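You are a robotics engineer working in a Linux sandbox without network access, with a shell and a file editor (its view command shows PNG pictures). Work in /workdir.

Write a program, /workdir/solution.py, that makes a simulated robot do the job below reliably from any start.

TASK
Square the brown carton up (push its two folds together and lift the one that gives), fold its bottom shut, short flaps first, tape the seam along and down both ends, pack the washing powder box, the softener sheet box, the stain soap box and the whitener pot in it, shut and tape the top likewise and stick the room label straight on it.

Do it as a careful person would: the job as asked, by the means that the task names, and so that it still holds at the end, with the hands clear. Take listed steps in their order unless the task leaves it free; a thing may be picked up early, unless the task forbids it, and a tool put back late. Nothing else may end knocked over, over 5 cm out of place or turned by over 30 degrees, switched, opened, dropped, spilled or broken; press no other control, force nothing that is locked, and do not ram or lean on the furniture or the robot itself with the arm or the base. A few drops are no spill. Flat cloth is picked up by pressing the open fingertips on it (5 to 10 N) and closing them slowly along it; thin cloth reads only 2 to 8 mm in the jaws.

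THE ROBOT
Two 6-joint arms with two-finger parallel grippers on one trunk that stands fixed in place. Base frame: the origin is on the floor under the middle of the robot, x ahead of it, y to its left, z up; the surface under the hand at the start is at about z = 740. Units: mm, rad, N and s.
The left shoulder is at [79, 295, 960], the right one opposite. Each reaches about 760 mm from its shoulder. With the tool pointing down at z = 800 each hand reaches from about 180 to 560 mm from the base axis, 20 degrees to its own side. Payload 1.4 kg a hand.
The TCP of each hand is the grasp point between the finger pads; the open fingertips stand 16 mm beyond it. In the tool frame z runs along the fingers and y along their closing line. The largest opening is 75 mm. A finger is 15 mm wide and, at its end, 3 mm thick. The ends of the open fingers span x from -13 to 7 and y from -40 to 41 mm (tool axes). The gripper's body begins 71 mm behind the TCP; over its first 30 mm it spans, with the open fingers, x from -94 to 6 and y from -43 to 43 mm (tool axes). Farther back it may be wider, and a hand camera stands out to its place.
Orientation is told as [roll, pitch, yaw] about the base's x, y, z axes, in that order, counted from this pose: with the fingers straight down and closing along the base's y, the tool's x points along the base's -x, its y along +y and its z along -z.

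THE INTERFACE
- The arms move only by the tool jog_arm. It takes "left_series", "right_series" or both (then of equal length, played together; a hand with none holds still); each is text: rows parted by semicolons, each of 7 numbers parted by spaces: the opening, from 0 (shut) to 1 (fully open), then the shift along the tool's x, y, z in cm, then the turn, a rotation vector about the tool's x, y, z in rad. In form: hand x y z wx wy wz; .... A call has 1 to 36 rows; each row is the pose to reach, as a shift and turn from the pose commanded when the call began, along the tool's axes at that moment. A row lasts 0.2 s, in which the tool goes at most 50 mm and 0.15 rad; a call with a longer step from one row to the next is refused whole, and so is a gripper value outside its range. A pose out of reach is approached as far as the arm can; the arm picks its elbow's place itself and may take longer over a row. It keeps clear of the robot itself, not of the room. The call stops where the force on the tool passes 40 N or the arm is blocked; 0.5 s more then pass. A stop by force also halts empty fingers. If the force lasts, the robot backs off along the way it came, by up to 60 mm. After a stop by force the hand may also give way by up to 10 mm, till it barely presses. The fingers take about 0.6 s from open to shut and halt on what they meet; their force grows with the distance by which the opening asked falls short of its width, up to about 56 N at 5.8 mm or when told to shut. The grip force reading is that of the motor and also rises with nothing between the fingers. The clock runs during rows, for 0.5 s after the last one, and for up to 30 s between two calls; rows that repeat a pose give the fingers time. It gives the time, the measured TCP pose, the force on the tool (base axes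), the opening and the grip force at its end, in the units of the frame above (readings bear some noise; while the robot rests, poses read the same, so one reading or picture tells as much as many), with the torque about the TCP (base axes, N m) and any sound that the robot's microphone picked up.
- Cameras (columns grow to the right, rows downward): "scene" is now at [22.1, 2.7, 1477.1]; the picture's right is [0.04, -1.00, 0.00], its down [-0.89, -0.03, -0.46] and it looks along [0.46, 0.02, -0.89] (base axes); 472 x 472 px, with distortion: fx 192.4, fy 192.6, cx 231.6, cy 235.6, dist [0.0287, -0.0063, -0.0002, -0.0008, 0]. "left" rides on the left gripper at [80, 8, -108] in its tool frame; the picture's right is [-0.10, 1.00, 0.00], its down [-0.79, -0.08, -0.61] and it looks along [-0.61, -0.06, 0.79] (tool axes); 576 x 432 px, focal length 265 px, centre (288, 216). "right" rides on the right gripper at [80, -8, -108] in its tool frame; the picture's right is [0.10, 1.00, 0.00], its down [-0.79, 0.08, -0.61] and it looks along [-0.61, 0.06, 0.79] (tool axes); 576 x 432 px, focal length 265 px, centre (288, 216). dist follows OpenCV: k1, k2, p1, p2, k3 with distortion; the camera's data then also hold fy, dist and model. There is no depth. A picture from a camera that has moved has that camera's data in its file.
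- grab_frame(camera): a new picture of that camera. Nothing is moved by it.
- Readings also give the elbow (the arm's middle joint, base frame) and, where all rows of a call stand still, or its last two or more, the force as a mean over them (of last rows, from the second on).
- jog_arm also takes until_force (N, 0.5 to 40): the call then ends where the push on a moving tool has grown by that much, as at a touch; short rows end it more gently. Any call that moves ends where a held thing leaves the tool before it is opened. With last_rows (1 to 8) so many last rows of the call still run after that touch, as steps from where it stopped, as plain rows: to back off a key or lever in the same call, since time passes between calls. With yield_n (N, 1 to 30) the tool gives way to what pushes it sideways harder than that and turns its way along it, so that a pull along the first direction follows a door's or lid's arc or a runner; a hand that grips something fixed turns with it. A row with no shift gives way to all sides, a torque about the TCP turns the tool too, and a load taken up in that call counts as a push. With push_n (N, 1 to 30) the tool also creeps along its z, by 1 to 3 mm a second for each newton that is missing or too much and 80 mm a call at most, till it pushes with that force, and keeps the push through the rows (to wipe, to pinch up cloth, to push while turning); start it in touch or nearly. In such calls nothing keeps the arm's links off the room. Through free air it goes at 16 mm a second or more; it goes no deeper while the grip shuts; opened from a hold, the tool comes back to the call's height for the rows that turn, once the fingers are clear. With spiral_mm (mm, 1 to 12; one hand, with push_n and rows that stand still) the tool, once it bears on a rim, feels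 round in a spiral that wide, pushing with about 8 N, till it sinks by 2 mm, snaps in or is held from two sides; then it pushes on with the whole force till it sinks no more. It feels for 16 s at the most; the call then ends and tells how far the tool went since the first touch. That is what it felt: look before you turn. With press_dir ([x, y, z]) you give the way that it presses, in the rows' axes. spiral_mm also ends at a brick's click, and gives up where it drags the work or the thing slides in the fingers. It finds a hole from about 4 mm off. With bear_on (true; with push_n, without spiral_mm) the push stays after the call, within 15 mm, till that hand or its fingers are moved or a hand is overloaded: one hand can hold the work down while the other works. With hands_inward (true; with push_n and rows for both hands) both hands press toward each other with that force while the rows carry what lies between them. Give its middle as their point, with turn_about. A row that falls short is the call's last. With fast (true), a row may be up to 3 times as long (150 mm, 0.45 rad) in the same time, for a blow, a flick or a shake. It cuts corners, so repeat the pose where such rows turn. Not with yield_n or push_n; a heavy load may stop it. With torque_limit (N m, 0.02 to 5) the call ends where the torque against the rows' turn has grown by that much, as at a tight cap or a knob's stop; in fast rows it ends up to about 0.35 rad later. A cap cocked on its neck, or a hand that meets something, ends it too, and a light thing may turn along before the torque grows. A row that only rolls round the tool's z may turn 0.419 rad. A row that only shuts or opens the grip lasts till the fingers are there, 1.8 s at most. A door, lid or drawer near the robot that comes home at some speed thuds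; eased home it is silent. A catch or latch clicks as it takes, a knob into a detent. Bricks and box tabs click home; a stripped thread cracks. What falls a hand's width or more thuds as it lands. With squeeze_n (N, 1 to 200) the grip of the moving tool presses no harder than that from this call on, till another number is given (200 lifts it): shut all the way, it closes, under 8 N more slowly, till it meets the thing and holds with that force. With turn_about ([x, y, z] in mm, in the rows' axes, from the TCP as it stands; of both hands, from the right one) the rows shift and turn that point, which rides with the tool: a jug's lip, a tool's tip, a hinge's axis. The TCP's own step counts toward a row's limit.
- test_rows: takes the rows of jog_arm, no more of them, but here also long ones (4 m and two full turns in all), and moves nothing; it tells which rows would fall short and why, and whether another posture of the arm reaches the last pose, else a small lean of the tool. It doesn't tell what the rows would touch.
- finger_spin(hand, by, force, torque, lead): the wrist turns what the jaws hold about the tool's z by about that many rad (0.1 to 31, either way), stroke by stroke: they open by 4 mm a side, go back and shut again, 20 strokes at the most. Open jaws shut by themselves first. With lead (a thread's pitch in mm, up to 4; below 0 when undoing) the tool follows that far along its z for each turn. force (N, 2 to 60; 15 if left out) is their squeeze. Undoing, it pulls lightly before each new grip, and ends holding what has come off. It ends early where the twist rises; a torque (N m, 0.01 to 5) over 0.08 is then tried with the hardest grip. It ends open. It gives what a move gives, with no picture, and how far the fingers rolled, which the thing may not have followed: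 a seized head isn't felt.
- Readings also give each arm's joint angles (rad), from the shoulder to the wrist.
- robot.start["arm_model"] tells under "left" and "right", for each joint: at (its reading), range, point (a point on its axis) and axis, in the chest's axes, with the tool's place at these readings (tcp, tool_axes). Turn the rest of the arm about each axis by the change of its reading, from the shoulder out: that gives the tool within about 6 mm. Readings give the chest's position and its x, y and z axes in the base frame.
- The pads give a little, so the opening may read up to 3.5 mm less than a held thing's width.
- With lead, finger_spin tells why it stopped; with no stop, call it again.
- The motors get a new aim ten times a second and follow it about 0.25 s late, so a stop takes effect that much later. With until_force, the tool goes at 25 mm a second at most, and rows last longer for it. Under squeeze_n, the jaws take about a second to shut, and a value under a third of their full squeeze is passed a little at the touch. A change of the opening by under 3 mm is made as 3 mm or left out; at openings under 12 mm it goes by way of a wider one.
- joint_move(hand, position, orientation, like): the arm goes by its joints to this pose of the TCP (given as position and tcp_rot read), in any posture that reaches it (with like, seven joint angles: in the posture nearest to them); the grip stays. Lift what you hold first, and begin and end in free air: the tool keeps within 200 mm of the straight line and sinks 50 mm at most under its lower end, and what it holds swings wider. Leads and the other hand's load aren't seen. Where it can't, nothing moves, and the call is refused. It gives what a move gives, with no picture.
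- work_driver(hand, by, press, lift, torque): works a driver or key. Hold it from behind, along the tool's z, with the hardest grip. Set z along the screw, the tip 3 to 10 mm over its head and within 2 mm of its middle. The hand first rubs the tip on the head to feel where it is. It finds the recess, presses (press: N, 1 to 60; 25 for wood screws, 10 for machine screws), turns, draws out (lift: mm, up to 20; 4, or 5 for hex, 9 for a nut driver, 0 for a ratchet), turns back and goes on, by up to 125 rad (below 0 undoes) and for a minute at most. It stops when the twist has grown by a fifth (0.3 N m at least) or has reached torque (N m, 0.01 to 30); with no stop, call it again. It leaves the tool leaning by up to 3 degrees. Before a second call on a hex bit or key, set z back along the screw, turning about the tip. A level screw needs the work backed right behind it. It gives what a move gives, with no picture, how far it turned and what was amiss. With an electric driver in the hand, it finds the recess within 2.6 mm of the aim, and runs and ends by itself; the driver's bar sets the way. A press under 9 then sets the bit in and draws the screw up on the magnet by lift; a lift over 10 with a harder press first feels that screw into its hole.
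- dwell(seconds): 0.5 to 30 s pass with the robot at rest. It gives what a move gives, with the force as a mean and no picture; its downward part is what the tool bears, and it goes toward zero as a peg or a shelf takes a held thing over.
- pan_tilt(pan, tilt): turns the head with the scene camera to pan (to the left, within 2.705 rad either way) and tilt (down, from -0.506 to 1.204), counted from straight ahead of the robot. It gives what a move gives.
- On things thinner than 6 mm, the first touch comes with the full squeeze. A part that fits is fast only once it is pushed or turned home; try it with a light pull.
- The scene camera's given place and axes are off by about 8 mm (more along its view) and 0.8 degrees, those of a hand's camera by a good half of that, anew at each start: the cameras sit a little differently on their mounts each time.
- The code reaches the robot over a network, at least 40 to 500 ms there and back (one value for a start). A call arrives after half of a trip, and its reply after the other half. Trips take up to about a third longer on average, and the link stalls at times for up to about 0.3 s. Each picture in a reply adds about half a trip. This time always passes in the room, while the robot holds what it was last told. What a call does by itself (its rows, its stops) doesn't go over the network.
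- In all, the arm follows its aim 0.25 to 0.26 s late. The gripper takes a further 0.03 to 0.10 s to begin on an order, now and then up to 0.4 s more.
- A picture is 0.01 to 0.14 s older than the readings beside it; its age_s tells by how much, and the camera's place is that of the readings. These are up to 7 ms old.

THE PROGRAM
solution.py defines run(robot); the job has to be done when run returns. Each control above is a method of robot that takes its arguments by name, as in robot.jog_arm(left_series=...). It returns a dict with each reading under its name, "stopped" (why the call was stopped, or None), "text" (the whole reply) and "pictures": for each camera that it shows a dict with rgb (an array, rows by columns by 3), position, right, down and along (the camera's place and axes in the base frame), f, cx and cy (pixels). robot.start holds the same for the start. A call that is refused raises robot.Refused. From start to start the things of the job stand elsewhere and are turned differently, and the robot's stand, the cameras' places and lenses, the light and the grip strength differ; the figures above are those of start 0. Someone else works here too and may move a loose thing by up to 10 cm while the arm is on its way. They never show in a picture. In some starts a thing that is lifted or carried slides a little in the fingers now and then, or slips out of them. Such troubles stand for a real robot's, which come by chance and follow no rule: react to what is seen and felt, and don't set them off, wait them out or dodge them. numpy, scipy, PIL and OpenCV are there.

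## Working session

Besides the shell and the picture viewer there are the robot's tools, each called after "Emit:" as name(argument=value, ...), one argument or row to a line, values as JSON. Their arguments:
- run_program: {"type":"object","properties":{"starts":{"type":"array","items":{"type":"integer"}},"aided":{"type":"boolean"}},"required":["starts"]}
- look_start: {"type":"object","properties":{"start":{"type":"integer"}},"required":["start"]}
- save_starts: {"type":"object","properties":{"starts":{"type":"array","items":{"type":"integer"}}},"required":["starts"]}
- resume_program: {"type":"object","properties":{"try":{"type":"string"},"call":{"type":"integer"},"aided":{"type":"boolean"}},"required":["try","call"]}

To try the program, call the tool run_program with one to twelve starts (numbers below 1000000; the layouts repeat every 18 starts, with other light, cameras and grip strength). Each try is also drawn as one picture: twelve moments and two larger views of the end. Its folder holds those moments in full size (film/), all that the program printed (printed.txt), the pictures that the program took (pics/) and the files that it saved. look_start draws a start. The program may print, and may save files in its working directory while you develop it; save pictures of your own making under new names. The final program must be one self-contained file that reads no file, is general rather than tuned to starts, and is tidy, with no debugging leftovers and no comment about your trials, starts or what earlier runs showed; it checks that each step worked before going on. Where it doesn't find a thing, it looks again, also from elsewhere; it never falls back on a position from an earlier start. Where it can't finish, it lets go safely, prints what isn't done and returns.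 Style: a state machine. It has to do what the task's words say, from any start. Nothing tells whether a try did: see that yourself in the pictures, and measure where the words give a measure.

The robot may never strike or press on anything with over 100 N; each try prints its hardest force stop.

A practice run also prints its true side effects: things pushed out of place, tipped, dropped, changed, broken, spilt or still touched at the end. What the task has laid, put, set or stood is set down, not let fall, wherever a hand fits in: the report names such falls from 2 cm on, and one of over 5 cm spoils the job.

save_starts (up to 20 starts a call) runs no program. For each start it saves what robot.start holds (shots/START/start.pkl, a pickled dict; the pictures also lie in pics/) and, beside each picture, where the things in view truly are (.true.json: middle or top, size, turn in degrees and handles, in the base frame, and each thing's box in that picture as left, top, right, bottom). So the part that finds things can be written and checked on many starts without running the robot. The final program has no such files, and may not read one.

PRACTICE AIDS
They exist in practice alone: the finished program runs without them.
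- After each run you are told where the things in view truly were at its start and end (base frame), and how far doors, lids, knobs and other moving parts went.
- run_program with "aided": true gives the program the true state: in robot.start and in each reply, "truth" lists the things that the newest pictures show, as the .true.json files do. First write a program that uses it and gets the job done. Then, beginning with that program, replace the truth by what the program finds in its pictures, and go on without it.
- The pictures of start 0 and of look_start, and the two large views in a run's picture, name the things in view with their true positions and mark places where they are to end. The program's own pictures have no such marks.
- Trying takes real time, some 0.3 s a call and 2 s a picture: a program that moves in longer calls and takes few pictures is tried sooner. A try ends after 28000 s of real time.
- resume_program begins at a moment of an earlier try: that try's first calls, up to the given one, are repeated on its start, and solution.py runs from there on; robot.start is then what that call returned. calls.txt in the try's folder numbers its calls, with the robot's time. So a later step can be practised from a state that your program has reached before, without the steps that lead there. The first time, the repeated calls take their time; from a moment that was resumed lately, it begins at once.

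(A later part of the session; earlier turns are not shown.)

```bash
cd /workdir && cat src/a_core.py src/c_rig.py
```

```text
"""Square, fold, tape, pack, shut, tape and label a carton with two arms.

Lengths are in mm, forces in N, joint angles in rad and all other angles in degrees.
"""
import copy
import itertools
from collections import Counter
from dataclasses import dataclass, field, replace

import cv2
import numpy as np
from scipy.ndimage import gaussian_filter1d, map_coordinates


class Trouble(Exception):
    """A step did not do what it should."""


# ---------------------------------------------------------------- geometry

def vec(*values):
    return np.array(values, float)


def unit(v):
    return np.asarray(v, float) / np.linalg.norm(v)


def norm(v):
    return float(np.linalg.norm(v))


def ramp(value, start, end):
    """0 up to start, 1 from end on, linear between."""
    return min(1.0, max(0.0, (value - start) / (end - start)))


def wrap(degrees, period=360):
    return (degrees + period / 2) % period - period / 2


def cos(degrees):
    return np.cos(np.radians(degrees))


def sin(degrees):
    return np.sin(np.radians(degrees))


def heading(v):
    return float(np.degrees(np.arctan2(v[1], v[0])))


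def rx(a):
    c, s = cos(a), sin(a)
    return np.array([[1, 0, 0], [0, c, -s], [0, s, c]])


def ry(a):
    c, s = cos(a), sin(a)
    return np.array([[c, 0, s], [0, 1, 0], [-s, 0, c]])


def rz(a):
    c, s = cos(a), sin(a)
    return np.array([[c, -s, 0], [s, c, 0], [0, 0, 1]])


def from_rotvec(w):
    return cv2.Rodrigues(np.asarray(w, float))[0]


def to_rotvec(R):
    return cv2.Rodrigues(np.ascontiguousarray(R))[0].ravel()


def frame(z, x):
    """Axes with the given z and an x as near to the given one as can be."""
    z = unit(z)
    x = unit(x - z * (x @ z))
    return np.column_stack([x, np.cross(z, x), z])


def grid(*axes):
    return np.array(list(itertools.product(*axes)), float)


EX, EY, UP = np.eye(3)
LEVEL = np.eye(3)
DOWN = np.diag([-1.0, 1.0, -1.0])
TABLE = 740.0


def tool(roll=0, pitch=0, yaw=0):
    return rz(yaw) @ ry(pitch) @ rx(roll) @ DOWN


def pointing(azimuth, dip, roll=0):
    """Tool axes with the fingers towards azimuth and dip below level; roll 0 has the camera below."""
    return rz(azimuth) @ ry(dip - 90) @ DOWN @ rz(roll)


# ---------------------------------------------------------------- arms

JOINT_LOW = vec(-2.58, -1.535, 0.035, -1.535, 0.035, -2.059)
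JOINT_HIGH = vec(3.019, 2.059, 3.054, 1.535, 3.106, 2.059)
STIFFNESS = vec(80, 80, 80, 11, 11, 11)
FRICTION = vec(7, 17, 18, 18, 17, 19) / 1000
PLAY = vec(3, 1, 0, 0, 2, 2.7) / 1000
UPPER_ARM, FOREARM, FOREARM_RISE, WRIST_DROP = 264, 245, 60, 74
WRIST_TO_TCP = vec(44, 0, 166.3)
TIP = vec(0, 0, 16)
OPEN, CLOSED, PINCH = 75.0, 1.5, 0.0


def finger(gap, side=1):
    """The end of one finger's pad in the tool frame."""
    return vec(0, side * gap / 2, 16)


def chain(side, q):
    """The joints' places and axes, the TCP and the tool's axes at joint angles q."""
    a = np.degrees(q)
    swing = rz(-side * a[0])
    base = vec(60, 300 * side, 960)
    shoulder = base + 20 * swing[:, 0]
    elbow = shoulder + swing @ ry(a[1]) @ vec(0, 0, UPPER_ARM)
    fore = elbow + swing @ ry(a[1] + a[2] - 90) @ vec(FOREARM, 0, FOREARM_RISE)
    link = swing @ ry(a[1] + a[2] + a[3] - 180)
    wrist = fore - WRIST_DROP * link[:, 2]
    hand = link @ rx(side * (a[4] - 90))
    R = hand @ rz(side * a[5]) @ DOWN
    places = np.array([base, shoulder, elbow, fore, wrist, wrist])
    axes = np.array([-side * UP, swing[:, 1], swing[:, 1], swing[:, 1], side * link[:, 0], side * hand[:, 2]])
    return places, axes, wrist + R @ WRIST_TO_TCP, R


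def joints_for(side, p, R):
    """Joint angles for a tool pose, and how far they stay from their limits."""
    wrist = p - R @ WRIST_TO_TCP - vec(60, 300 * side, 960)
    swing = heading(wrist)
    local = rz(-swing) @ R
    tilt = np.arcsin(np.clip(local[1, 2], -1, 1))
    pitch = np.arctan2(-local[0, 2], -local[2, 2])
    rest = (ry(np.degrees(pitch)) @ rx(np.degrees(tilt))).T @ local @ DOWN
    out = np.hypot(wrist[0], wrist[1]) - 20 + WRIST_DROP * np.sin(pitch)
    up = wrist[2] + WRIST_DROP * np.cos(pitch)
    span, lower = np.hypot(out, up), np.hypot(FOREARM, FOREARM_RISE)
    bend = np.arccos(np.clip((span ** 2 - UPPER_ARM ** 2 - lower ** 2) / (2 * UPPER_ARM * lower), -1, 1))
    shoulder = np.arctan2(out, up) - np.arctan2(lower * np.sin(bend), UPPER_ARM + lower * np.cos(bend))
    elbow = bend - np.arctan2(FOREARM, FOREARM_RISE)
    q = vec(-side * np.radians(swing), shoulder, elbow + np.pi / 2, pitch - shoulder - elbow + np.pi / 2,
            side * tilt + np.pi / 2, side * np.arctan2(rest[1, 0], rest[0, 0]))
    return q, min((q - JOINT_LOW).min(), (JOINT_HIGH - q).min(), (UPPER_ARM + lower - span) / 60)


@dataclass
class Aim:
    """A pose of the TCP, an opening (None keeps it) and the force and torque that the hand exerts."""
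    p: np.ndarray
    R: np.ndarray
    gap: float = None
    load: np.ndarray = field(default_factory=lambda: np.zeros(6))

    def at(self, point):
        return self.p + self.R @ point

    def shifted(self, by, **changes):
        return replace(self, p=self.p + by, **changes)

    def slack(self, **changes):
        return replace(self, load=np.zeros(6), **changes)

    def carry(self, local):
        """A pose that is given in this one's frame."""
        return Aim(self.at(local.p), self.R @ local.R, local.gap)

    def inverse(self):
        return Aim(-self.p @ self.R, self.R.T)

    def towards(self, other, t, gliding=False):
        R = self.R @ from_rotvec(to_rotvec(self.R.T @ other.R) * t)
        gap = self.gap + (other.gap - self.gap) * t if gliding else other.gap
        return Aim(self.p + (other.p - self.p) * t, R, gap, self.load + (other.load - self.load) * t)


def put(place, R, gap=None, force=(0, 0, 0), point=TIP):
    """The aim that has a point of the tool at a place, pushing there with a force."""
    lever = R @ point
    return Aim(place - lever, R, gap, np.r_[force, np.cross(lever / 1000, force)])


class Arm:
    """One arm: its calibration, and the commands that make its soft joints go where they should."""

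    def __init__(self, name, side, reading):
        self.name, self.side = name, side
        self.offset, self.mount = np.zeros(6), np.zeros(6)
        self.friction = FRICTION.copy()
        self.way = np.zeros(6)
        self.extra = np.zeros(3)
        self.carry()
        self.read(reading)
        self.start_afresh(self.width)

    def carry(self, points=np.zeros((0, 3)), weight=0.0, weight_at=np.zeros(3), work_point=None):
        """Note what the hand holds, in the tool's frame."""
        self.carried, self.weight, self.weight_at, self.work_point = points, weight, weight_at, work_point

    def read(self, reading):
        self.q = np.delete(reading[self.name + '_joint angles'], 2)
        self.told = vec(*reading[self.name + '_position']), vec(*reading[self.name + '_tcp_rot'])
        self.width = reading[self.name + '_grip_width']
        self.force = vec(*reading[self.name + '_wrist_force'])

    def start_afresh(self, gap):
        """Take the pose that is read as the one that is commanded."""
        self.sent = self.told[0], tool(*np.degrees(self.told[1]))
        self.aim = replace(self.now(), gap=gap)
        self.turned_at = self.q + self.offset

    def now(self):
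        _, _, p, R = chain(self.side, self.q + self.offset - PLAY * self.way)
        return Aim(p, R, self.width)

    def command(self, aim):
        """The pose to ask for so that the hand truly gets to the aim, against load and friction."""
        q = joints_for(self.side, aim.p, aim.R)[0]
        places, axes, _, _ = chain(self.side, q)
        moments = (np.cross(aim.p - places, aim.load[:3]) / 1000 + aim.load[3:]
                   + np.cross(aim.at(self.weight_at) - places, self.weight * UP) / 1000)
        q = q + (axes * moments).sum(1) / STIFFNESS
        gone = q - self.turned_at
        moved = (gone * self.way > 0) | (np.abs(gone) > 0.003)
        self.way = np.where(moved, np.sign(gone), self.way)
        self.turned_at = np.where(moved, q, self.turned_at)
        q = q - self.offset + (0.9 * self.friction + PLAY) * self.way
        return chain(self.side, np.clip(q, JOINT_LOW + 0.005, JOINT_HIGH - 0.005))[2:]

    def camera(self):
        return vec(80, 8 * self.side, -108)

    def hand_parts(self, aim):
        """Convex sets of points that enclose the fingers, the body, the wrist and the camera."""
        half = (self.width if aim.gap is None else aim.gap) / 2
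        parts = [FINGER * (1, s, 1) + (0, s * half, 0) for s in (1, -1)]
        parts += [BODY, WRIST, CAMERA_BOX + self.camera()]
        if len(self.carried):
            parts.append(self.carried)
        return [aim.p + part @ aim.R.T for part in parts]

    def link_balls(self, aim):
        q = joints_for(self.side, aim.p, aim.R)[0]
        places = chain(self.side, q)[0]
        return np.vstack([np.column_stack([np.linspace(places[i], places[i + 1], 7), np.full(7, radius)])
                          for i, radius in ((1, 42), (2, 36), (3, 36))])

    def balls(self, aim):
        """The arm as balls: x, y, z and radius. The part at the shoulder is left out."""
        hand = np.vstack(self.hand_parts(aim))
        return np.vstack([self.link_balls(aim)[3:], np.column_stack([hand, np.zeros(len(hand))])])

    def room(self, aim, blocks):
        """How freely the arm holds an aim: the least of its clearances and joint margins, in mm."""
        balls = self.balls(aim)
        gaps = [(block.distance(balls[:, :3]) - balls[:, 3]).min() for block in blocks]
        return min([150 * joints_for(self.side, aim.p, aim.R)[1]] + gaps)


FINGER = np.array([(x, y, z) for z in (16, 5, -12, -30, -55, -71) for k in [min(1, (16 - z) / 71)]
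                   for x in (7, -3 - 27 * k, -13 - 52 * k) for y in (0, 3 + 22 * k)])
BODY = grid((-94, -44, 6), (-43, 0, 43), (-101, -86, -71))
WRIST = np.array([(-44 + 33 * cos(a), 33 * sin(a), z) for a in range(0, 360, 45) for z in (-120, -145, -170, -195)])
CAMERA_BOX = np.vstack([grid((-15, 15), (-15, 15), (-28, 0)) @ ry(-38).T, [(-25, 0, -10), (-50, 0, -17)]])


@dataclass
class Block:
    """A box that the arms keep away from."""
    centre: np.ndarray
    R: np.ndarray
    half: np.ndarray

    @staticmethod
    def between(low, high):
        low, high = vec(*low), vec(*high)
        return Block((low + high) / 2, LEVEL, (high - low) / 2)

    def distance(self, points):
        d = np.abs((points - self.centre) @ self.R) - self.half
        return np.linalg.norm(np.maximum(d, 0), axis=1) + np.minimum(d.max(1), 0)


PLATFORM = Block.between((-300, -430, 600), (152, 430, 892))
MAST = Block.between((-85, -35, 890), (5, 35, 1600))
TABLE_TOP = Block.between((0, -900, 600), (1200, 900, TABLE))
LOW_THINGS = Block.between((0, -900, 600), (1200, 900, TABLE + 75))


def ball_gap(a, b):
    return (np.linalg.norm(a[:, None, :3] - b[None, :, :3], axis=2) - a[:, None, 3] - b[None, :, 3]).min()


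# ---------------------------------------------------------------- the robot

ROW_SHIFT, ROW_TURN, ROWS_PER_CALL = 48.0, 0.145, 36
HEAD_TILT = 1.1
ARM_MARGIN = 35


class Rig:
    """Moves both arms in true coordinates and takes pictures with the true camera poses."""

    def __init__(self, robot):
        self.robot = robot
        self.left, self.right = Arm('left', 1, robot.start), Arm('right', -1, robot.start)
        self.arms = {'left': self.left, 'right': self.right}
        self.scene_error = np.zeros(6)
        self.whites = {}
        self.fixed = [PLATFORM, MAST]
        self.heard = Counter()
        self.unsure = set()
        self.settings = {}

    def call(self, control, **arguments):
        try:
            reply = getattr(self.robot, control)(**arguments)
        except self.robot.Refused as refusal:
            raise Trouble(f'{control} was refused: {refusal}')
        if 'left_position' in reply:
            for arm in self.arms.values():
                arm.read(reply)
        for line in reply['text'].split('\n'):
            if line.startswith('heard'):
                self.heard.update(line.replace(',', ' ').split()[1:])
        return reply

    def wait(self, seconds):
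        self.call('dwell', seconds=seconds)

    def move(self, pace=40, rows=1, hold=1, gliding=False, **aims):
        """Go straight from aim to aim, by at most pace mm a row and in at least so many rows for each.

        The jaws go to their new opening at once or, gliding, along with the hand.
        """
        aims = {name: way if isinstance(way, list) else [way] for name, way in aims.items()}
        last = {name: self.arms[name].aim for name in aims}
        for name in aims:
            self.arms[name].extra = np.zeros(3)
        steps = []
        for targets in zip(*aims.values()):
            targets = {name: replace(aim, gap=last[name].gap) if aim.gap is None else aim
                       for name, aim in zip(aims, targets)}
            count = max([rows] + [int(np.ceil(max(norm(aim.p - last[name].p) / pace,
                                                  norm(to_rotvec(last[name].R.T @ aim.R)) / 0.12)))
                                  for name, aim in targets.items()])
            steps += [{name: last[name].towards(aim, (k + 1) / count, gliding) for name, aim in targets.items()}
                      for k in range(count)]
            last = targets
        self.play(steps + steps[-1:] * hold)

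    def play(self, steps):
        """Send steps, each a dict of aims, as rows."""
        for step in steps:
            for name, aim in step.items():
                if joints_for(self.arms[name].side, aim.p, aim.R)[1] < -0.12:
                    raise Trouble(f'the {name} hand cannot reach {np.round(aim.p)}')
        for _ in range(8):
            steps = self.send(steps)
            if not steps:
                return
        raise Trouble('the arms keep stopping')

    def send(self, steps):
        """Play steps and give back those that are left after a harmless stop."""
        arms = [self.arms[name] for name in steps[0]]
        rows, last = [], [Aim(*arm.sent) for arm in arms]
        for index, step in enumerate(steps):
            poses = [Aim(*arm.command(step[arm.name]), step[arm.name].gap) for arm in arms]
            count = int(max(max(norm(b.p - a.p) / ROW_SHIFT, norm(to_rotvec(a.R.T @ b.R)) / ROW_TURN)
                            for a, b in zip(last, poses))) + 1
            rows += [(index, [a.towards(b, (k + 1) / count) for a, b in zip(last, poses)]) for k in range(count)]
            last = poses
        for first in range(0, len(rows), ROWS_PER_CALL):
            part = rows[first:first + ROWS_PER_CALL]
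            series = {}
            for i, arm in enumerate(arms):
                p, R = arm.sent
                series[arm.name + '_series'] = '; '.join(
                    ' '.join(f'{value:.5f}' for value in (min(1, poses[i].gap / OPEN), *((poses[i].p - p) @ R / 10),
                                                          *to_rotvec(R.T @ poses[i].R))) for _, poses in part)
            reply = self.call('jog_arm', **series, **self.settings)
            self.settings = {}
            for arm, pose in zip(arms, part[-1][1]):
                arm.sent, arm.aim = (pose.p, pose.R), steps[part[-1][0]][arm.name]
            if 'out of reach' in reply['text']:
                self.unsure.update(arm.name for arm in arms)
            if reply['stopped']:
                for arm in arms:
                    arm.start_afresh(arm.aim.gap)
                    self.unsure.add(arm.name)
                if 'left the tool' not in reply['text']:
                    raise Trouble(f'the arm was stopped: {reply["stopped"]}')
                row = int(reply['text'].split('stopped in row ')[1].split()[0].strip(':;,'))
                return steps[part[min(row, len(part)) - 1][0]:]
        return []

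    def grip(self, arm, force=200):
        """Shut a hand where it is, with no more than that force from now on."""
        self.settings = dict(squeeze_n=force)
        self.move(rows=6, **{arm.name: replace(arm.aim, gap=PINCH)})

    def track(self, point=TIP, rows=2, pressing=False, **aims):
        """Go to aims, making up for the distance by which a point of each hand has lagged; gives the worst lag.

        A hand that is pressing lags along its force for a good reason.
        """
        extras = {name: self.arms[name].extra for name in aims}
        self.move(rows=rows, hold=0, gliding=True, **{name: aim.shifted(extras[name]) for name, aim in aims.items()})
        worst = 0
        for name, aim in aims.items():
            arm, force = self.arms[name], aim.load[:3]
            spot = point if arm.work_point is None else arm.work_point
            lag = aim.at(spot) - arm.now().at(spot)
            if pressing and force.any():
                lag -= unit(force) * (lag @ unit(force))
            arm.extra = np.clip(extras[name] + 0.6 * lag, -30, 30)
            worst = max(worst, norm(lag))
        return worst

    def follow(self, repeats=0, point=TIP, rows=2, pressing=False, patience=0, **aims):
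        """Track aims one after another. Where the hands lag, the last one is repeated, and with patience any."""
        stations = list(zip(*aims.values()))
        for targets in stations:
            last = targets is stations[-1] and repeats
            for _ in range(1 + (repeats if last else patience)):
                lag = self.track(point, rows, pressing, **dict(zip(aims, targets)))
                if lag > 32:
                    raise Trouble('something is in the way of a hand')
                if lag < (3 if last else 8):
                    break

    def resync(self, arm):
        """Make sure which pose the robot takes as commanded."""
        self.call('joint_move', hand=arm.name, position=arm.told[0].tolist(), orientation=arm.told[1].tolist(),
                  like=np.insert(arm.q, 2, 0).tolist())
        self.unsure.discard(arm.name)

    def route(self, arm, stations, count):
        """Aims along straight lines in joint angles."""
        angles = np.array([joints_for(arm.side, aim.p, aim.R)[0] for aim in stations])
        way = np.r_[0, np.cumsum(np.abs(np.diff(angles, axis=0) * (2.5, 2.5, 2, 1, 1, 1)).max(1) + 1e-6)]
        count = count or max(2, int(way[-1] / 0.11) + 1)
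        return [Aim(*chain(arm.side, vec(*(np.interp(s, way, column) for column in angles.T)))[2:], stations[-1].gap)
                for s in np.linspace(0, way[-1], count + 1)[1:]]

    def plan(self, goals, blocks):
        """Routes that keep clear of the blocks and of the other arm, and by how much they fall short of that."""
        blocks = self.fixed + blocks
        starts = {name: arm.aim.slack() for name, arm in self.arms.items()}

        def rooms(step):
            poses = {**starts, **step}
            apart = ball_gap(*(self.arms[name].balls(poses[name]) for name in poses)) - ARM_MARGIN
            return [apart] + [self.arms[name].room(aim, blocks) for name, aim in step.items()]

        needed = np.minimum(25, np.minimum(rooms({name: starts[name] for name in goals}), rooms(goals)) - 4)
        best = None
        for rise, fall, aside in ((0, 0, 0), (70, 0, 0), (0, 70, 0), (70, 70, 0), (60, 60, 110), (140, 140, 0),
                                  (120, 120, 200), (0, 120, 200), (120, 0, 200)):
            stations = {}
            for name, goal in goals.items():
                out = EY * self.arms[name].side * aside
                stations[name] = [starts[name], starts[name].shifted(UP * rise + out * (rise > 0)),
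                                  goal.shifted(UP * fall + out * (fall > 0)), goal]
            count = max(len(self.route(self.arms[name], way, 0)) for name, way in stations.items())
            routes = {name: self.route(self.arms[name], way, count) for name, way in stations.items()}
            spare = min((rooms(dict(zip(routes, step))) - needed).min() for step in zip(*routes.values()))
            if best is None or spare > best[0]:
                best = spare, routes
            if spare >= 0:
                break
        return best

    def travel(self, blocks, **goals):
        """Bring hands through free air to their goals."""
        for name in self.unsure & set(goals):
            arm = self.arms[name]
            arm.start_afresh(arm.aim.gap)
            self.resync(arm)
        spare, routes = self.plan(goals, blocks)
        if spare < -12 and len(goals) > 1:
            for name in sorted(goals, key=lambda n: -self.plan({n: goals[n]}, blocks)[0]):
                self.travel(blocks, **{name: goals[name]})
        elif spare < -20:
            raise Trouble(f'no free way for the {list(goals)[0]} hand')
        else:
            self.move(pace=45, **routes)

    def snap(self, camera):
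        """A picture as the robot gives it, with the robot's own parts marked."""
        view = View(self.call('grab_frame', camera=camera)['pictures'][camera])
        if camera == 'scene':
            seen = view.nudged(self.scene_error)
        else:
            arm = self.arms[camera]
            _, _, p, R = chain(arm.side, arm.q)
            view.angles = arm.q - PLAY * arm.way
            view.mounted = (view.position - p) @ R, R.T @ view.axes
            seen = self.hand_view(arm, view, arm.offset, arm.mount)
        solids = [grid(np.linspace(-100, 150, 6), np.linspace(-425, 425, 30), (860, 890))]
        for arm in self.arms.values():
            now = arm.now()
            solids += arm.hand_parts(now)[:4 if arm.name == camera else 5]
            for link in arm.link_balls(now).reshape(3, 7, 4)[:0 if arm.name == camera else 3]:
                solids.append((link[:, None, :3] + link[:, None, 3:] * grid(*[(-0.8, 0.8)] * 3)).reshape(-1, 3))
        seen.hide(solids, 2 if camera == 'scene' else 6)
        seen.white = self.whites.get(camera, seen.white)
        return seen

    @staticmethod
    def hand_view(arm, view, offset, mount):
        _, _, p, R = chain(arm.side, view.angles + offset)
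        return view.posed(p + R @ view.mounted[0], R @ view.mounted[1]).nudged(mount)

    @staticmethod
    def looking(arm, target, R, distance, angle=17):
        """The aim that shows a target to the hand's camera, clear of the fingers."""
        return put(target, R, OPEN, point=arm.camera() + distance * vec(-sin(angle), 0, cos(angle)))

    def parked(self, name):
        side = self.arms[name].side
        return Aim(vec(230, 480 * side, 1000), tool(0, 0, 40 * side))
```

```bash
cd /workdir && cat src/d_job.py
```

```text
# ---------------------------------------------------------------- the job

FOLD = (LONG + SHORT) / 2 - 1
STANDING = TABLE + FLAP + HEIGHT / 2
CREASE_LEAN = {NEAR: 24, FAR: 14}
# A finger's way over the near flap: inward, up, opening, lean and force.
FOLD_DOWN = ((20, 54, OPEN, 31, 3), (32, 47, OPEN, 29, 4), (43, 34, OPEN, 27, 4), (50, 17, OPEN, 25, 4))
FOLD_FROM_UPRIGHT = ((-35, 62, OPEN, 35, 0), (-8, 58, OPEN, 35, 0), (8, 57, OPEN, 33, 2)) + FOLD_DOWN
FOLD_FROM_OUTSIDE = ((-88, 62, CLOSED, 0, 0), (-86, 20, CLOSED, 0, 0), (-58, 26, CLOSED, 0, 2), (-42, 42, CLOSED, 5, 3),
                     (-24, 53, CLOSED, 12, 3), (-8, 58, 30, 22, 3), (8, 57, 60, 28, 3)) + FOLD_DOWN
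NEAR_HOLDING = ((50, 0, OPEN, 24, 4), (46, -9, 64, 24, 5), (44, -9, 53, 24, 5))
# The same over the far flap: inward, up, opening, tilt and force.
FAR_FOLD = ((-30, 92, 14, 48, 0), (-28, 60, 14, 35, 0), (-12, 60, 14, 35, 0), (6, 59, 14, 33, 3), (22, 57, 14, 30, 4),
            (35, 51, 14, 26, 4.5), (46, 42, 14, 21, 4.5), (54, 29, 18, 15, 4.5), (56, 14, 45, 10, 4.5))
LONG_FOLD = ((-35, 62, 0), (-12, 60, 0), (0, 60, 2), (12, 59, 4), (24, 54, 5), (36, 44, 5), (45, 31, 5), (51, 16, 5),
             (53, 4, 5))
LID = HEIGHT / 2 + 4
END = LONG / 2 + 14
GUN_WEIGHT, GRIP_STIFFNESS, TAPE_PRESS = 4.0, 35.0, 8.0
CLAMP_FORCE, GOODS_SQUEEZE = 4.0, 14
PACK_LEAN, FLOOR = -11, HEIGHT / 2 - 3
HANDLE = vec(-50, -17, 0)
DRAG_GRIP = Aim(vec(-74, -17, 3), tool(0, 8))
WORK_GRIP = Aim(HANDLE + 8 * vec(sin(15), 0, -cos(15)), frame(vec(sin(15), 0, -cos(15)), EX))
SEEN_TIPS = np.array([(4.3, -39.1, 16), (4.3, 39.1, 16)])


class Job:
    """The steps of the job. Each step checks its result and returns the step that comes next."""

    def __init__(self, robot):
        self.rig = Rig(robot)
        self.left, self.right = self.rig.left, self.rig.right
        self.flat = None
        self.carton = None
        self.busy = np.zeros((0, 2))
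        self.spot = None
        self.pinched_at = 20
        self.label = None
        self.gun_home = None
        self.gun_rest = None
        self.hold = None
        self.roller_shift, self.give = np.zeros(3), np.zeros(3)
        self.brace = None
        self.laid = None
        self.packed = []
        self.good_hold = None
        self.places = {}
        self.tries = Counter()

    # ------------------------------------------------------------ getting ready

    def blocks(self):
        return [LOW_THINGS] + ([self.carton.bulk()] if self.carton else [])

    def park(self, *names):
        self.rig.travel(self.blocks(), **{name: replace(self.rig.parked(name), gap=self.rig.arms[name].aim.gap)
                                          for name in names or self.rig.arms})

    def get_ready(self):
        self.rig.call('pan_tilt', pan=0, tilt=HEAD_TILT)
        self.rig.unsure.update(self.rig.arms)
        self.park()
        view = self.rig.snap('scene')
        self.rig.whites['scene'] = view.white = table_grey([view])
        self.flat = self.find_flat(view)
        return self.calibrate

    def find_flat(self, view):
        """Where the flat carton lies: x, y and yaw."""
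        def scene(x):
            return [(view.nudged(vec(0, 0, x[3], 0, 0, 0)), flat_faces(*x[:3]), CARD_FACE)]

        def slots(x):
            lines = grid([*range(-112, -55, 6), *range(58, 115, 6)], range(27, 44, 2), [12]) @ rz(x[2]).T
            light = view.sample(view.brightness(), view.project(lines + (x[0], x[1], TABLE))).reshape(-1, 9)
            return np.median(np.ptp(light, axis=1))

        for points in view.patches(BROWN, TABLE + 12, 35000)[:3]:
            (x, y), (a, b), angle = cv2.minAreaRect(points[:, :2].astype(np.float32))
            around = grid(range(-45, 31, 15), range(-60, 61, 15), range(-12, 13, 6), [0])
            around += x, y, wrap(angle + 90 * (a > b), 180), 0
            fit = fit_outlines(scene, best_overlap(scene, around), (20, 20, 6, 8), (8, 5, 3, 3))
            if fit.good(0.45, 14):
                turned = np.r_[fit.x[:2], wrap(fit.x[2] + 180)]
                return turned if slots(turned) > 1.5 * slots(fit.x) else fit.x[:3]
        raise Trouble('the flat carton is not to be seen')

    def calibration_aims(self, arm, count=7):
        """Poses that show the flat carton from very different postures."""
        middle = vec(*self.flat[:2], TABLE)
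        aims = [self.rig.looking(arm, middle, pointing(-arm.side * azimuth, dip, roll), distance)
                for azimuth, dip, roll, distance in grid((0, 35, 70, 100), (30, 50, 70), (-80, -40, 0, 40, 80),
                                                         (320, 400))]
        aims = [aim for aim in aims if arm.room(aim, self.rig.fixed + self.blocks()) > 30
                and PLATFORM.distance(np.linspace(aim.at(arm.camera()), middle - 70 * EX, 20)).min() > 15]
        angles = np.array([joints_for(arm.side, aim.p, aim.R)[0] for aim in aims]) * (2, 2, 2, 1, 1, 0.6)
        apart = np.linalg.norm(angles[:, None] - angles, axis=2)
        chosen = [int(apart.sum(1).argmin())]
        while len(chosen) < count:
            chosen.append(int(apart[chosen].min(0).argmax()))
        order = min(itertools.permutations(chosen), key=lambda way: apart[way[:-1], way[1:]].sum())
        return [aims[i] for i in order]

    def calibrate(self):
        """Find the errors of the joints and the cameras from pictures of the flat carton."""
        rig, views, tips = self.rig, {}, {}
        for name, arm in rig.arms.items():
            views[name], lags = [], []
            for aim in self.calibration_aims(arm):
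                rig.travel(self.blocks(), **{name: aim})
                views[name].append(rig.snap(name))
                lags.append((joints_for(arm.side, *arm.sent)[0] - arm.q) * arm.way)
            self.park(name)
            arm.friction = np.clip((np.median(lags, axis=0) * 3 + FRICTION) / 4, 0.6 * FRICTION, 1.4 * FRICTION)
            rig.whites[name], tips[name] = table_grey(views[name]), fingertips(views[name])
            for view in views[name]:
                view.white = rig.whites[name]
        above = rig.snap('scene')
        before, self.flat = self.flat, self.find_flat(above)
        if (np.abs(self.flat - before) > (8, 8, 4)).any():
            raise Trouble('the carton was moved')

        def scene(x):
            faces = flat_faces(*x[:3])
            items = [(above.nudged(x[3:9]), faces, CARD_FACE)]
            for (name, arm), own in zip(rig.arms.items(), x[9:].reshape(2, 12)):
                items += [(rig.hand_view(arm, view, own[:6] / 1000, own[6:]), faces, CARD_FACE)
                          for view in views[name]]
            return items

        def tip_misses(x):
            misses = [views[name][0].posed(*views[name][0].mounted).nudged(own[6:]).project(SEEN_TIPS) - tips[name]
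                      for name, own in zip(rig.arms, x[9:].reshape(2, 12))]
            return np.tile(np.ravel(misses), 8)

        spread = np.r_[20, 20, 5, 4, 4, 6, 8, 8, 8, ([25] * 6 + [2.5, 2.5, 4, 5, 5, 5]) * 2]
        fit = fit_outlines(scene, np.r_[self.flat, np.zeros(30)], spread, (45, 35, 25, 18, 12, 8, 5, 3, 3), tip_misses)
        if not fit.good(0.55):
            raise Trouble('the pictures of the carton do not agree')
        self.flat, rig.scene_error = fit.x[:3], fit.x[3:9]
        for arm, own in zip(rig.arms.values(), fit.x[9:].reshape(2, 12)):
            arm.offset, arm.mount = own[:6] / 1000, own[6:]
            arm.aim = replace(arm.now(), gap=arm.aim.gap)
        above = above.nudged(rig.scene_error)
        self.map_table(above)
        self.label = self.see_label(above)
        return self.place_flat

    def map_table(self, view):
        """Note where the table is taken up by other things than the carton, and where the board leans."""
        light = cv2.GaussianBlur(np.log(view.brightness() + 0.05), (0, 0), 0.7)
        marked = np.hypot(*np.gradient(light)) > 0.045
        marked |= np.linalg.norm(cv2.GaussianBlur(view.chroma(), (0, 0), 1.2), axis=2) > 0.13
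        ignored = cv2.dilate(view.paint(flat_faces(*self.flat)), np.ones((13, 13), np.uint8))
        marked &= cv2.dilate(view.hidden | ignored, np.ones((3, 3), np.uint8)) == 0
        _, labels, stats, _ = cv2.connectedComponentsWithStats(marked.astype(np.uint8))
        marked &= stats[labels, cv2.CC_STAT_AREA] > 20
        points = view.on_level(np.argwhere(marked)[:, ::-1].astype(float), TABLE)[:, :2]
        self.busy = points[(np.abs(points - (480, 0)) < (320, 550)).all(1)]
        ahead = self.busy[(self.busy[:, 0] > 480) & (np.abs(self.busy[:, 1] + 60) < 120), 0]
        if len(ahead):
            foot = vec(np.percentile(ahead, 2), -60, TABLE)
            self.rig.fixed = [PLATFORM, MAST, Block(foot + ry(40) @ vec(40, 0, 160), ry(40), vec(40, 270, 170))]

    def free_place(self, wish, leeway, areas):
        """The place nearest to the wish around which these areas (least x and y, greatest x and y) are bare."""
        def cost(place):
            off = self.busy - place
            return norm(place - wish) + sum(np.maximum(0, np.c_[off - area[:2], area[2:] - off].min(1)).sum()
                                            for area in np.array(areas))
        return min(grid(*(np.arange(-way, way + 1, 10) for way in leeway)) + wish, key=cost)

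    # ------------------------------------------------------------ squaring the carton

    def place_flat(self):
        """Slide the flat carton under two fingertips to where there is room to open it."""
        goal = self.free_place(vec(400, -60), (10, 90), [(-135, -200, 135, 200), (-45, -275, 40, 235)])
        self.spot = vec(*self.free_place(vec(400, -35), (20, 40), [(-135, -100, 135, 100)]), TABLE)
        for _ in range(10):
            x, y, yaw = self.flat
            if np.abs(goal - (x, y)).max() < 12 and abs(yaw) < 3:
                return self.open_carton
            turn, start = float(np.clip(-yaw, -28, 28)), vec(x, y, TABLE)
            ahead = float(np.clip((400 - x) / 2, -35, 55))

            def tips(t, height, press=0):
                aims = {}
                for name, arm in self.rig.arms.items():
                    first = start + rz(-turn / 2) @ vec(ahead, arm.side * 100, 0)
                    last = vec(*goal, TABLE) + rz(turn / 2) @ vec(ahead, arm.side * 100, 0)
                    force = press * (0.5 * (t > 0) * unit(last - first) - UP)
                    R = tool(0, -10, turn * (t - 0.5) - arm.side * 10)
                    aims[name] = put(first + (last - first) * t + UP * height, R, CLOSED, force)
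                return aims

            self.rig.travel(self.blocks(), **tips(0, 100))
            self.rig.move(**tips(0, 25))
            self.rig.move(rows=3, **tips(0, 11, 6))
            self.rig.move(pace=15, rows=2, hold=2, **tips(1, 11, 6))
            self.rig.move(rows=2, hold=0, **tips(1, 14))
            self.rig.move(rows=3, hold=0, **tips(1, 100))
            self.stand_back()
            self.flat = self.find_flat(self.rig.snap('scene'))
        raise Trouble('the flat carton does not slide')

    def stand_back(self, *names):
        """Take hands out of the view from above."""
        goals = {}
        for name in names or self.rig.arms:
            arm = self.rig.arms[name]
            goals[name] = Aim(vec(370, self.spot[1] + arm.side * 290, 960), tool(0, -15, -10 * arm.side))
        self.rig.travel(self.blocks(), **goals)

    def open_carton(self):
        """Push the two folds together, lift the left one and bring it up until the tube stands on a short wall.

        The right fold rests a little above the table. It gives most easily to a fingertip's edge at its middle,
        so one right finger stands on the table and holds the other at that height.
        """
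        rig, Y = self.rig, rz(self.flat[2])
        side, middle = Y[:, 1], vec(*self.flat[:2], TABLE)
        jaws, tilt = ((17, 23), (14, 23), (CLOSED, 5), (21, 23))[self.tries['opening'] % 4]
        self.tries['opening'] += 1

        def at(y, z, x=-20):
            return middle + Y @ vec(x, y, z)

        def lifter(out, height, force=(0, 0, 0)):
            return put(at(FOLD + out - height ** 2 / 440, height), Y @ tool(-30), 40, force, finger(40))

        def pusher(out, height, force=(0, 0, 0)):
            return put(at(-FOLD - 3 - out, height + jaws * sin(tilt)), Y @ ry(-6) @ tool(tilt), jaws, force,
                       finger(jaws))

        def tips():
            return [arm.now().at(finger(arm.width)) for arm in (self.left, self.right)]

        def outs():
            return (tips()[0] - middle) @ side - FOLD, (middle - tips()[1]) @ side - FOLD - 3

        def squeeze(push, height):
            flex = 0.3 * (push - 7)
            rig.move(rows=2, left=lifter(left_out - flex, height, push * (UP * (height - 20) / 370 - side)),
                     right=pusher(right_out - flex, floor, push * (side - 0.1 * UP)))
            if sum(outs()) < left_out + right_out - 20 - 2 * flex:
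                raise Trouble('a finger slipped over its fold')

        def raised(corner, push, shift=0.0, lift=0.0, lean=5.0):
            foot = at(-FOLD - 4 + shift + lift * cos(corner), lift)
            top = at(-FOLD + SHORT + shift + LONG * cos(corner), 2 + LONG * sin(corner), -20 * ramp(corner, 90, 45))
            grip = top - (2 + 14 * ramp(corner, 45, 95)) * (side * cos(corner) + UP * sin(corner))
            along, k, early = unit(foot - top), ramp(corner, 18, 90), ramp(corner, 40, 18)
            wide, narrow = 40 + 26 * ramp(corner, 45, 80), CLOSED + (jaws - CLOSED) * early
            lean += (tilt - 5) * early
            return dict(left=put(grip + 2 * side * ramp(corner, 45, 95), Y @ ry(-25 * k) @ tool(-30), wide,
                                 push * along, finger(wide)),
                        right=put(foot + UP * narrow * sin(lean), Y @ ry(-6 - 4 * k) @ tool(lean), narrow,
                                  -push * (along @ side) * side + (2 if lift else -2) * UP, finger(narrow)))

        rig.travel(self.blocks(), left=lifter(20, 100), right=pusher(20, 100))
        rig.move(left=lifter(14, 25), right=pusher(16, 25))
        rig.move(rows=3, left=lifter(12, 0, -3 * UP), right=pusher(14, 0, -3 * UP))
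        floor = tips()[1][2] - TABLE - jaws * sin(tilt)
        if max(floor, tips()[0][2] - TABLE) > 5:
            raise Trouble('a finger did not get down to the table')
        for _ in range(2):
            left_out, right_out = outs()
            slack = max(0, left_out + right_out + 6) / 2
            rig.move(rows=4, left=lifter(left_out - slack, 0, -7 * side - 2.5 * UP),
                     right=pusher(right_out - slack, 0, 7 * side - 2.5 * UP))
        left_out, right_out = outs()
        if left_out + right_out < -30:
            raise Trouble('a finger slipped over its fold')
        for push, height in ((10, 14), (14, 26), (21, 30)):
            squeeze(push, height)
        while push < 30 and max(norm(arm.force) for arm in rig.arms.values()) < (27 if tilt > 5 else 33):
            push, height = push + 3, height + 1.5
            squeeze(push, height)
        squeeze(push - 4, 48)
        squeeze(16, 62)
        middle = middle + side * (left_out - right_out) / 2
        for corner, push in ((20, 12), (25, 8), (35, 6), (45, 4)):
            rig.move(rows=3, **raised(corner, push))
        if not 320 < norm(np.subtract(*tips())) < 359 + left_out + right_out:
            for height in (110, 70, 30, 6):
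                rig.move(rows=3, left=lifter(height ** 2 / 1100, height, -4 * side))
            raise Trouble('the fold did not give')
        rig.move(rows=3, **raised(56, 3))
        rig.move(rows=3, **raised(64, 1))
        rig.move(rows=3, **raised(66, 1, -5, 26, 12))
        if tips()[1][2] < TABLE + floor + 13:
            rig.move(rows=2, **raised(66, 0, -5, 38, 12))
        shift = self.spot[1] + 135 - middle[1]
        for station in ((72, 1, shift / 2, 26, 25), (80, 1, shift, 26, 35), (89, 1, shift, 24, 45),
                        (97, 1, shift, 22, 50)):
            rig.move(rows=3, pace=20, hold=0, **raised(*station))

        top = at(-FOLD + SHORT + shift + LONG * cos(97) - 50, 3 + LONG * sin(97), 0)
        rig.move(rows=4, left=put(top, Y @ ry(-25) @ tool(-20), 66, -7 * UP, finger(66, -1)))
        rig.move(rows=3, right=[self.right.aim.shifted(-40 * side + 15 * UP).slack(),
                                self.right.aim.shifted(-100 * side + 130 * UP).slack()])
        self.carton = Carton(at(-FOLD + SHORT / 2 + shift + LONG / 2 * cos(99), 2 + LONG / 2 * sin(99), 0),
                             Y @ ry(-90), 99)
        return self.stand_up

    def see_carton(self, views, prior, spread=(25, 25, 10, 0.01), around=((0, 0, 0, 0),), flaps=()):
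        """The carton that fits the pictures best.

        It may differ from the prior in x, y, yaw and corner, and in the angles of the upper flaps that are named.
        """
        def shape(x):
            upper = vec(*prior.upper)
            upper[list(flaps)] += x[4:]
            return replace(prior, centre=prior.centre + vec(x[0], x[1], 0), R=rz(x[2]) @ prior.R,
                           corner=prior.corner + x[3], upper=tuple(upper))

        def scene(x):
            faces, roof = shape(x).faces(), shape(x).roof()
            return [(view, faces, BROWN) for view in views] + [(view, roof, CARD_FACE) for view in views if roof]

        start = best_overlap(lambda x: scene(x)[:len(views)], np.pad(around, ((0, 0), (0, len(flaps)))))
        fit = fit_outlines(scene, start, (*spread, *[15] * len(flaps)), (16, 10, 7, 5, 3, 3)[2 - len(views):])
        return shape(fit.x), fit

    def flap_pinch(self, carton, gap, back=0.0, tilt=0.0):
        """The right hand's slanting hold on the upper far flap."""
        up = vec(sin(tilt), 0, cos(tilt))
        R = carton.R @ frame(EY * sin(55) - up * cos(55), -EY * cos(55) - up * sin(55))
        place = carton.flap_point(FAR, -47 * sin(0.7 * tilt), 47 * cos(0.7 * tilt), self.pinched_at)
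        return put(place + carton.R @ up * back, R, gap, point=vec(0, 0, 10))

    def take_upper_flap(self, tube):
        """Pinch the flap that points at the robot from the top of the carton, which stands on an end."""
        rig, self.pinched_at = self.rig, 20
        rig.travel([LOW_THINGS] + tube.panels(), right=self.flap_pinch(tube, 60, 75, 22))
        rig.move(pace=15, right=self.flap_pinch(tube, 60, 0, 22))
        self.pinch_flap()

    def pinch_flap(self):
        self.rig.move(rows=5, right=replace(self.right.aim, gap=PINCH))
        if self.right.width < 1.6:
            raise Trouble('the right hand missed the flap')

    def swing_up(self, tube, hanging):
        """Turn the carton by a quarter turn, so that the flap in the right hand points up."""
        way = []
        for t in np.linspace(0, 1, 13)[1:]:
            centre = tube.centre + (hanging.centre - tube.centre) * t + UP * 40 * sin(180 * t) ** 0.6
            R = rz(tube.yaw * (1 - t) + hanging.yaw * t) @ ry(90 * t - 90)
            way.append(self.flap_pinch(Carton(centre, R, tube.corner + (hanging.corner - tube.corner) * t), PINCH, 0,
                                       22 - 14 * ramp(t, 0, 0.35)))
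        self.rig.move(right=way)
        self.carton = hanging

    def let_go_of_flap(self):
        hold = replace(self.right.now(), gap=30)
        self.rig.move(rows=3, right=hold)
        self.rig.move(hold=0, right=hold.shifted(-75 * hold.R[:, 2]))

    def stand_up(self):
        """Take the tube by a short bottom flap and turn it so that its bottom is up."""
        tube, _ = self.see_carton([self.rig.snap('scene')], self.carton, (8, 12, 4, 5),
                                  grid([0], range(-40, 41, 10), [0], range(-10, 16, 5)))
        self.carton = tube
        self.take_upper_flap(tube)
        top = self.left.aim.slack()
        self.rig.move(rows=3, hold=0, left=[top.shifted(by) for by in (8 * UP, vec(0, 25, 40), vec(0, 200, 40))])
        self.swing_up(tube, Carton(vec(self.spot[0] - 20, self.spot[1], STANDING + 35), LEVEL, 60))
        return self.square_up

    def square_up(self):
        """Bend the hanging tube far past square with a finger inside, so that it springs back to square."""
        rig, tube = self.rig, self.carton
        seen, _ = self.see_carton([rig.snap('scene')], tube, (10, 20, 4, 15),
                                  grid([0], range(-60, 61, 15), [0], (-12, 0, 12, 24)))
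        self.pinched_at += (tube.flap_point(FAR, 0, 0) - seen.flap_point(FAR, 0, 0))[1]

        def bent(corner):
            return replace(tube, corner=corner)

        def inside(corner, inward, up=22):
            return put(bent(corner).flap_point(LEFT, inward, up, -60), pointing(-70, 52, 60), CLOSED)

        rig.move(pace=20, right=self.flap_pinch(tube, PINCH, 0, 8))
        rig.travel(self.blocks(), left=inside(60, 55, 115))
        rig.move(rows=3, hold=0, left=inside(60, 55))
        corners = (60, 75, 90, 105, 120, 135, 145, 153)
        rig.move(pace=20, left=[inside(c, 9) for c in corners],
                 right=[self.flap_pinch(bent(c), PINCH, 0, 8) for c in corners])
        rig.wait(3)
        corners = (140, 120, 100, 88)
        rig.move(pace=25, left=[inside(c, 9 + 40 * ramp(c, 120, 88)) for c in corners],
                 right=[self.flap_pinch(bent(c), PINCH, 0, 8) for c in corners])
        rig.move(left=[inside(88, 49, 115), inside(88, -130, 115)], hold=0)
        self.carton = Carton(self.spot + UP * (STANDING - TABLE), LEVEL)
        rig.move(pace=20, right=[self.flap_pinch(self.carton, PINCH, 0, 8).shifted(25 * UP),
                                 self.flap_pinch(self.carton, PINCH, 0, 0)])
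        self.carton, fit = self.see_carton([rig.snap('scene')], self.carton, (15, 25, 5, 15),
                                           grid([0], (-15, 0, 15), [0], (-15, 0, 15)))
        return self.fold_short_flaps

    # ------------------------------------------------------------ folding flaps

    def over_flap(self, index, inward, up, gap, lean, tilt=6, force=0):
        """One finger at a point over a short flap, the other one towards the outside of the wall."""
        carton, side = self.carton, 1 if index == NEAR else -1
        R = carton.R @ ry(-lean) @ rx(-side * tilt) @ tool(0, 0, -90 * side)
        return put(carton.flap_point(index, inward, up, (42 - 0.5 * max(0, tilt - 6)) * side), R, gap,
                   force * carton.flap_push(index, inward, up), finger(gap))

    def crease(self, index):
        """The end of the fold of a short flap: the jaws squeeze it towards its wall, so that it stays level."""
        return [self.over_flap(index, inward, up, gap, CREASE_LEAN[index], 6, force) for inward, up, gap, force in
                ((50, -3, OPEN, 4), (48, -18, OPEN, 5), (43, -33, OPEN, 5), (35, -36, 55, 3), (27, -36, 40, 1),
                 (18, -36, 25, 0))]

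    @staticmethod
    def resisting(arm, way):
        """Aims that keep a hand where it is, bearing down as it does, against the other hand's level push."""
        place, own = arm.now().at(TIP), arm.aim.load[2] * UP
        return [put(place, arm.aim.R, arm.aim.gap, own - aim.load[:3] * (1, 1, 0)) for aim in way]

    def fold_near_flap(self, stations, ending):
        """Fold the near flap while the right hand holds the far one."""
        rig = self.rig
        way = [self.over_flap(NEAR, inward, up, gap, lean, 6, force) for inward, up, gap, lean, force in stations]
        way += ending
        rig.travel([LOW_THINGS] + self.carton.panels(), left=way.pop(0))
        rig.follow(left=way, right=self.resisting(self.right, way), repeats=1)
        rig.wait(1)

    def fold_far_flap(self):
        """Let go of the far flap, and fold and crease it while the left hand holds the carton."""
        rig, carton = self.rig, self.carton
        ahead = carton.R[:, 0]
        drift = (self.right.now().at(10 * UP) - carton.flap_point(FAR, -2, 47)) @ ahead
        self.carton = replace(carton, centre=carton.centre + ahead * drift)
        way = [self.over_flap(FAR, inward, up, gap, 15, tilt, force) for inward, up, gap, tilt, force in FAR_FOLD]
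        self.let_go_of_flap()
        rig.move(right=way[:2])
        self.carton = replace(carton, centre=carton.centre + ahead * (drift - 4))
        way += self.crease(FAR)
        holding, folding = self.resisting(self.left, way), len(FAR_FOLD)
        rig.follow(right=way[2:folding], left=holding[2:folding], patience=2)
        rig.follow(right=way[folding:], left=holding[folding:], repeats=1)
        rig.wait(3)

    def leave_short_flaps(self, near_rest):
        ends, depth = dict(left=NEAR, right=FAR), dict(left=-33 if near_rest == 90 else -9, right=-33)
        self.rig.move(rows=4, **{name: self.over_flap(index, 43, depth[name], OPEN, CREASE_LEAN[index])
                                 for name, index in ends.items()})
        self.rig.move(pace=25, hold=0, **{
            name: [self.over_flap(index, inward, up, gap, CREASE_LEAN[index] + lean, tilt) for inward, up, gap, lean, tilt
                   in ((53, 25, OPEN, 0, 6), (70, 95, OPEN, 3, 42), (45, 100, CLOSED, 3, 48))]
            for name, index in ends.items()})
        self.carton = replace(self.carton, upper=(near_rest, 90, 0, 0))
        self.stand_back()
        self.look_at_carton(8)

    def fold_short_flaps(self):
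        self.fold_near_flap(FOLD_FROM_UPRIGHT, self.crease(NEAR))
        self.fold_far_flap()
        self.leave_short_flaps(90)
        return self.fold_long_flaps

    def on_long_flap(self, name, stations, along=0):
        """A fingertip at points over the long flap on that hand's side."""
        carton, index = self.carton, LEFT if name == 'left' else RIGHT
        return [put(carton.flap_point(index, inward, up, along),
                    pointing(carton.yaw / 2 - 75 * self.rig.arms[name].side, 18 + 12 * ramp(inward, 0, 50)), CLOSED,
                    force * carton.flap_push(index, inward, up)) for inward, up, force in stations]

    def fold_long_flaps(self):
        """Push both long flaps shut at once with a fingertip each, so that the light carton stays where it is."""
        ways = {name: self.on_long_flap(name, LONG_FOLD) for name in self.rig.arms}
        self.rig.travel(self.blocks(), **{name: way.pop(0) for name, way in ways.items()})
        self.rig.follow(1, patience=1, **ways)
        return self.leave_long_flaps()

    def leave_long_flaps(self, along=0):
        rig = self.rig
        rig.wait(3)
        rig.move(hold=0, **{name: self.on_long_flap(name, ((40, 42, 0), (-20, 90, 0)), along) for name in rig.arms})
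        self.carton = replace(self.carton, upper=(90, 90, 52, 52))
        self.stand_back()
        self.look_at_carton(4)
        return self.take_gun
```

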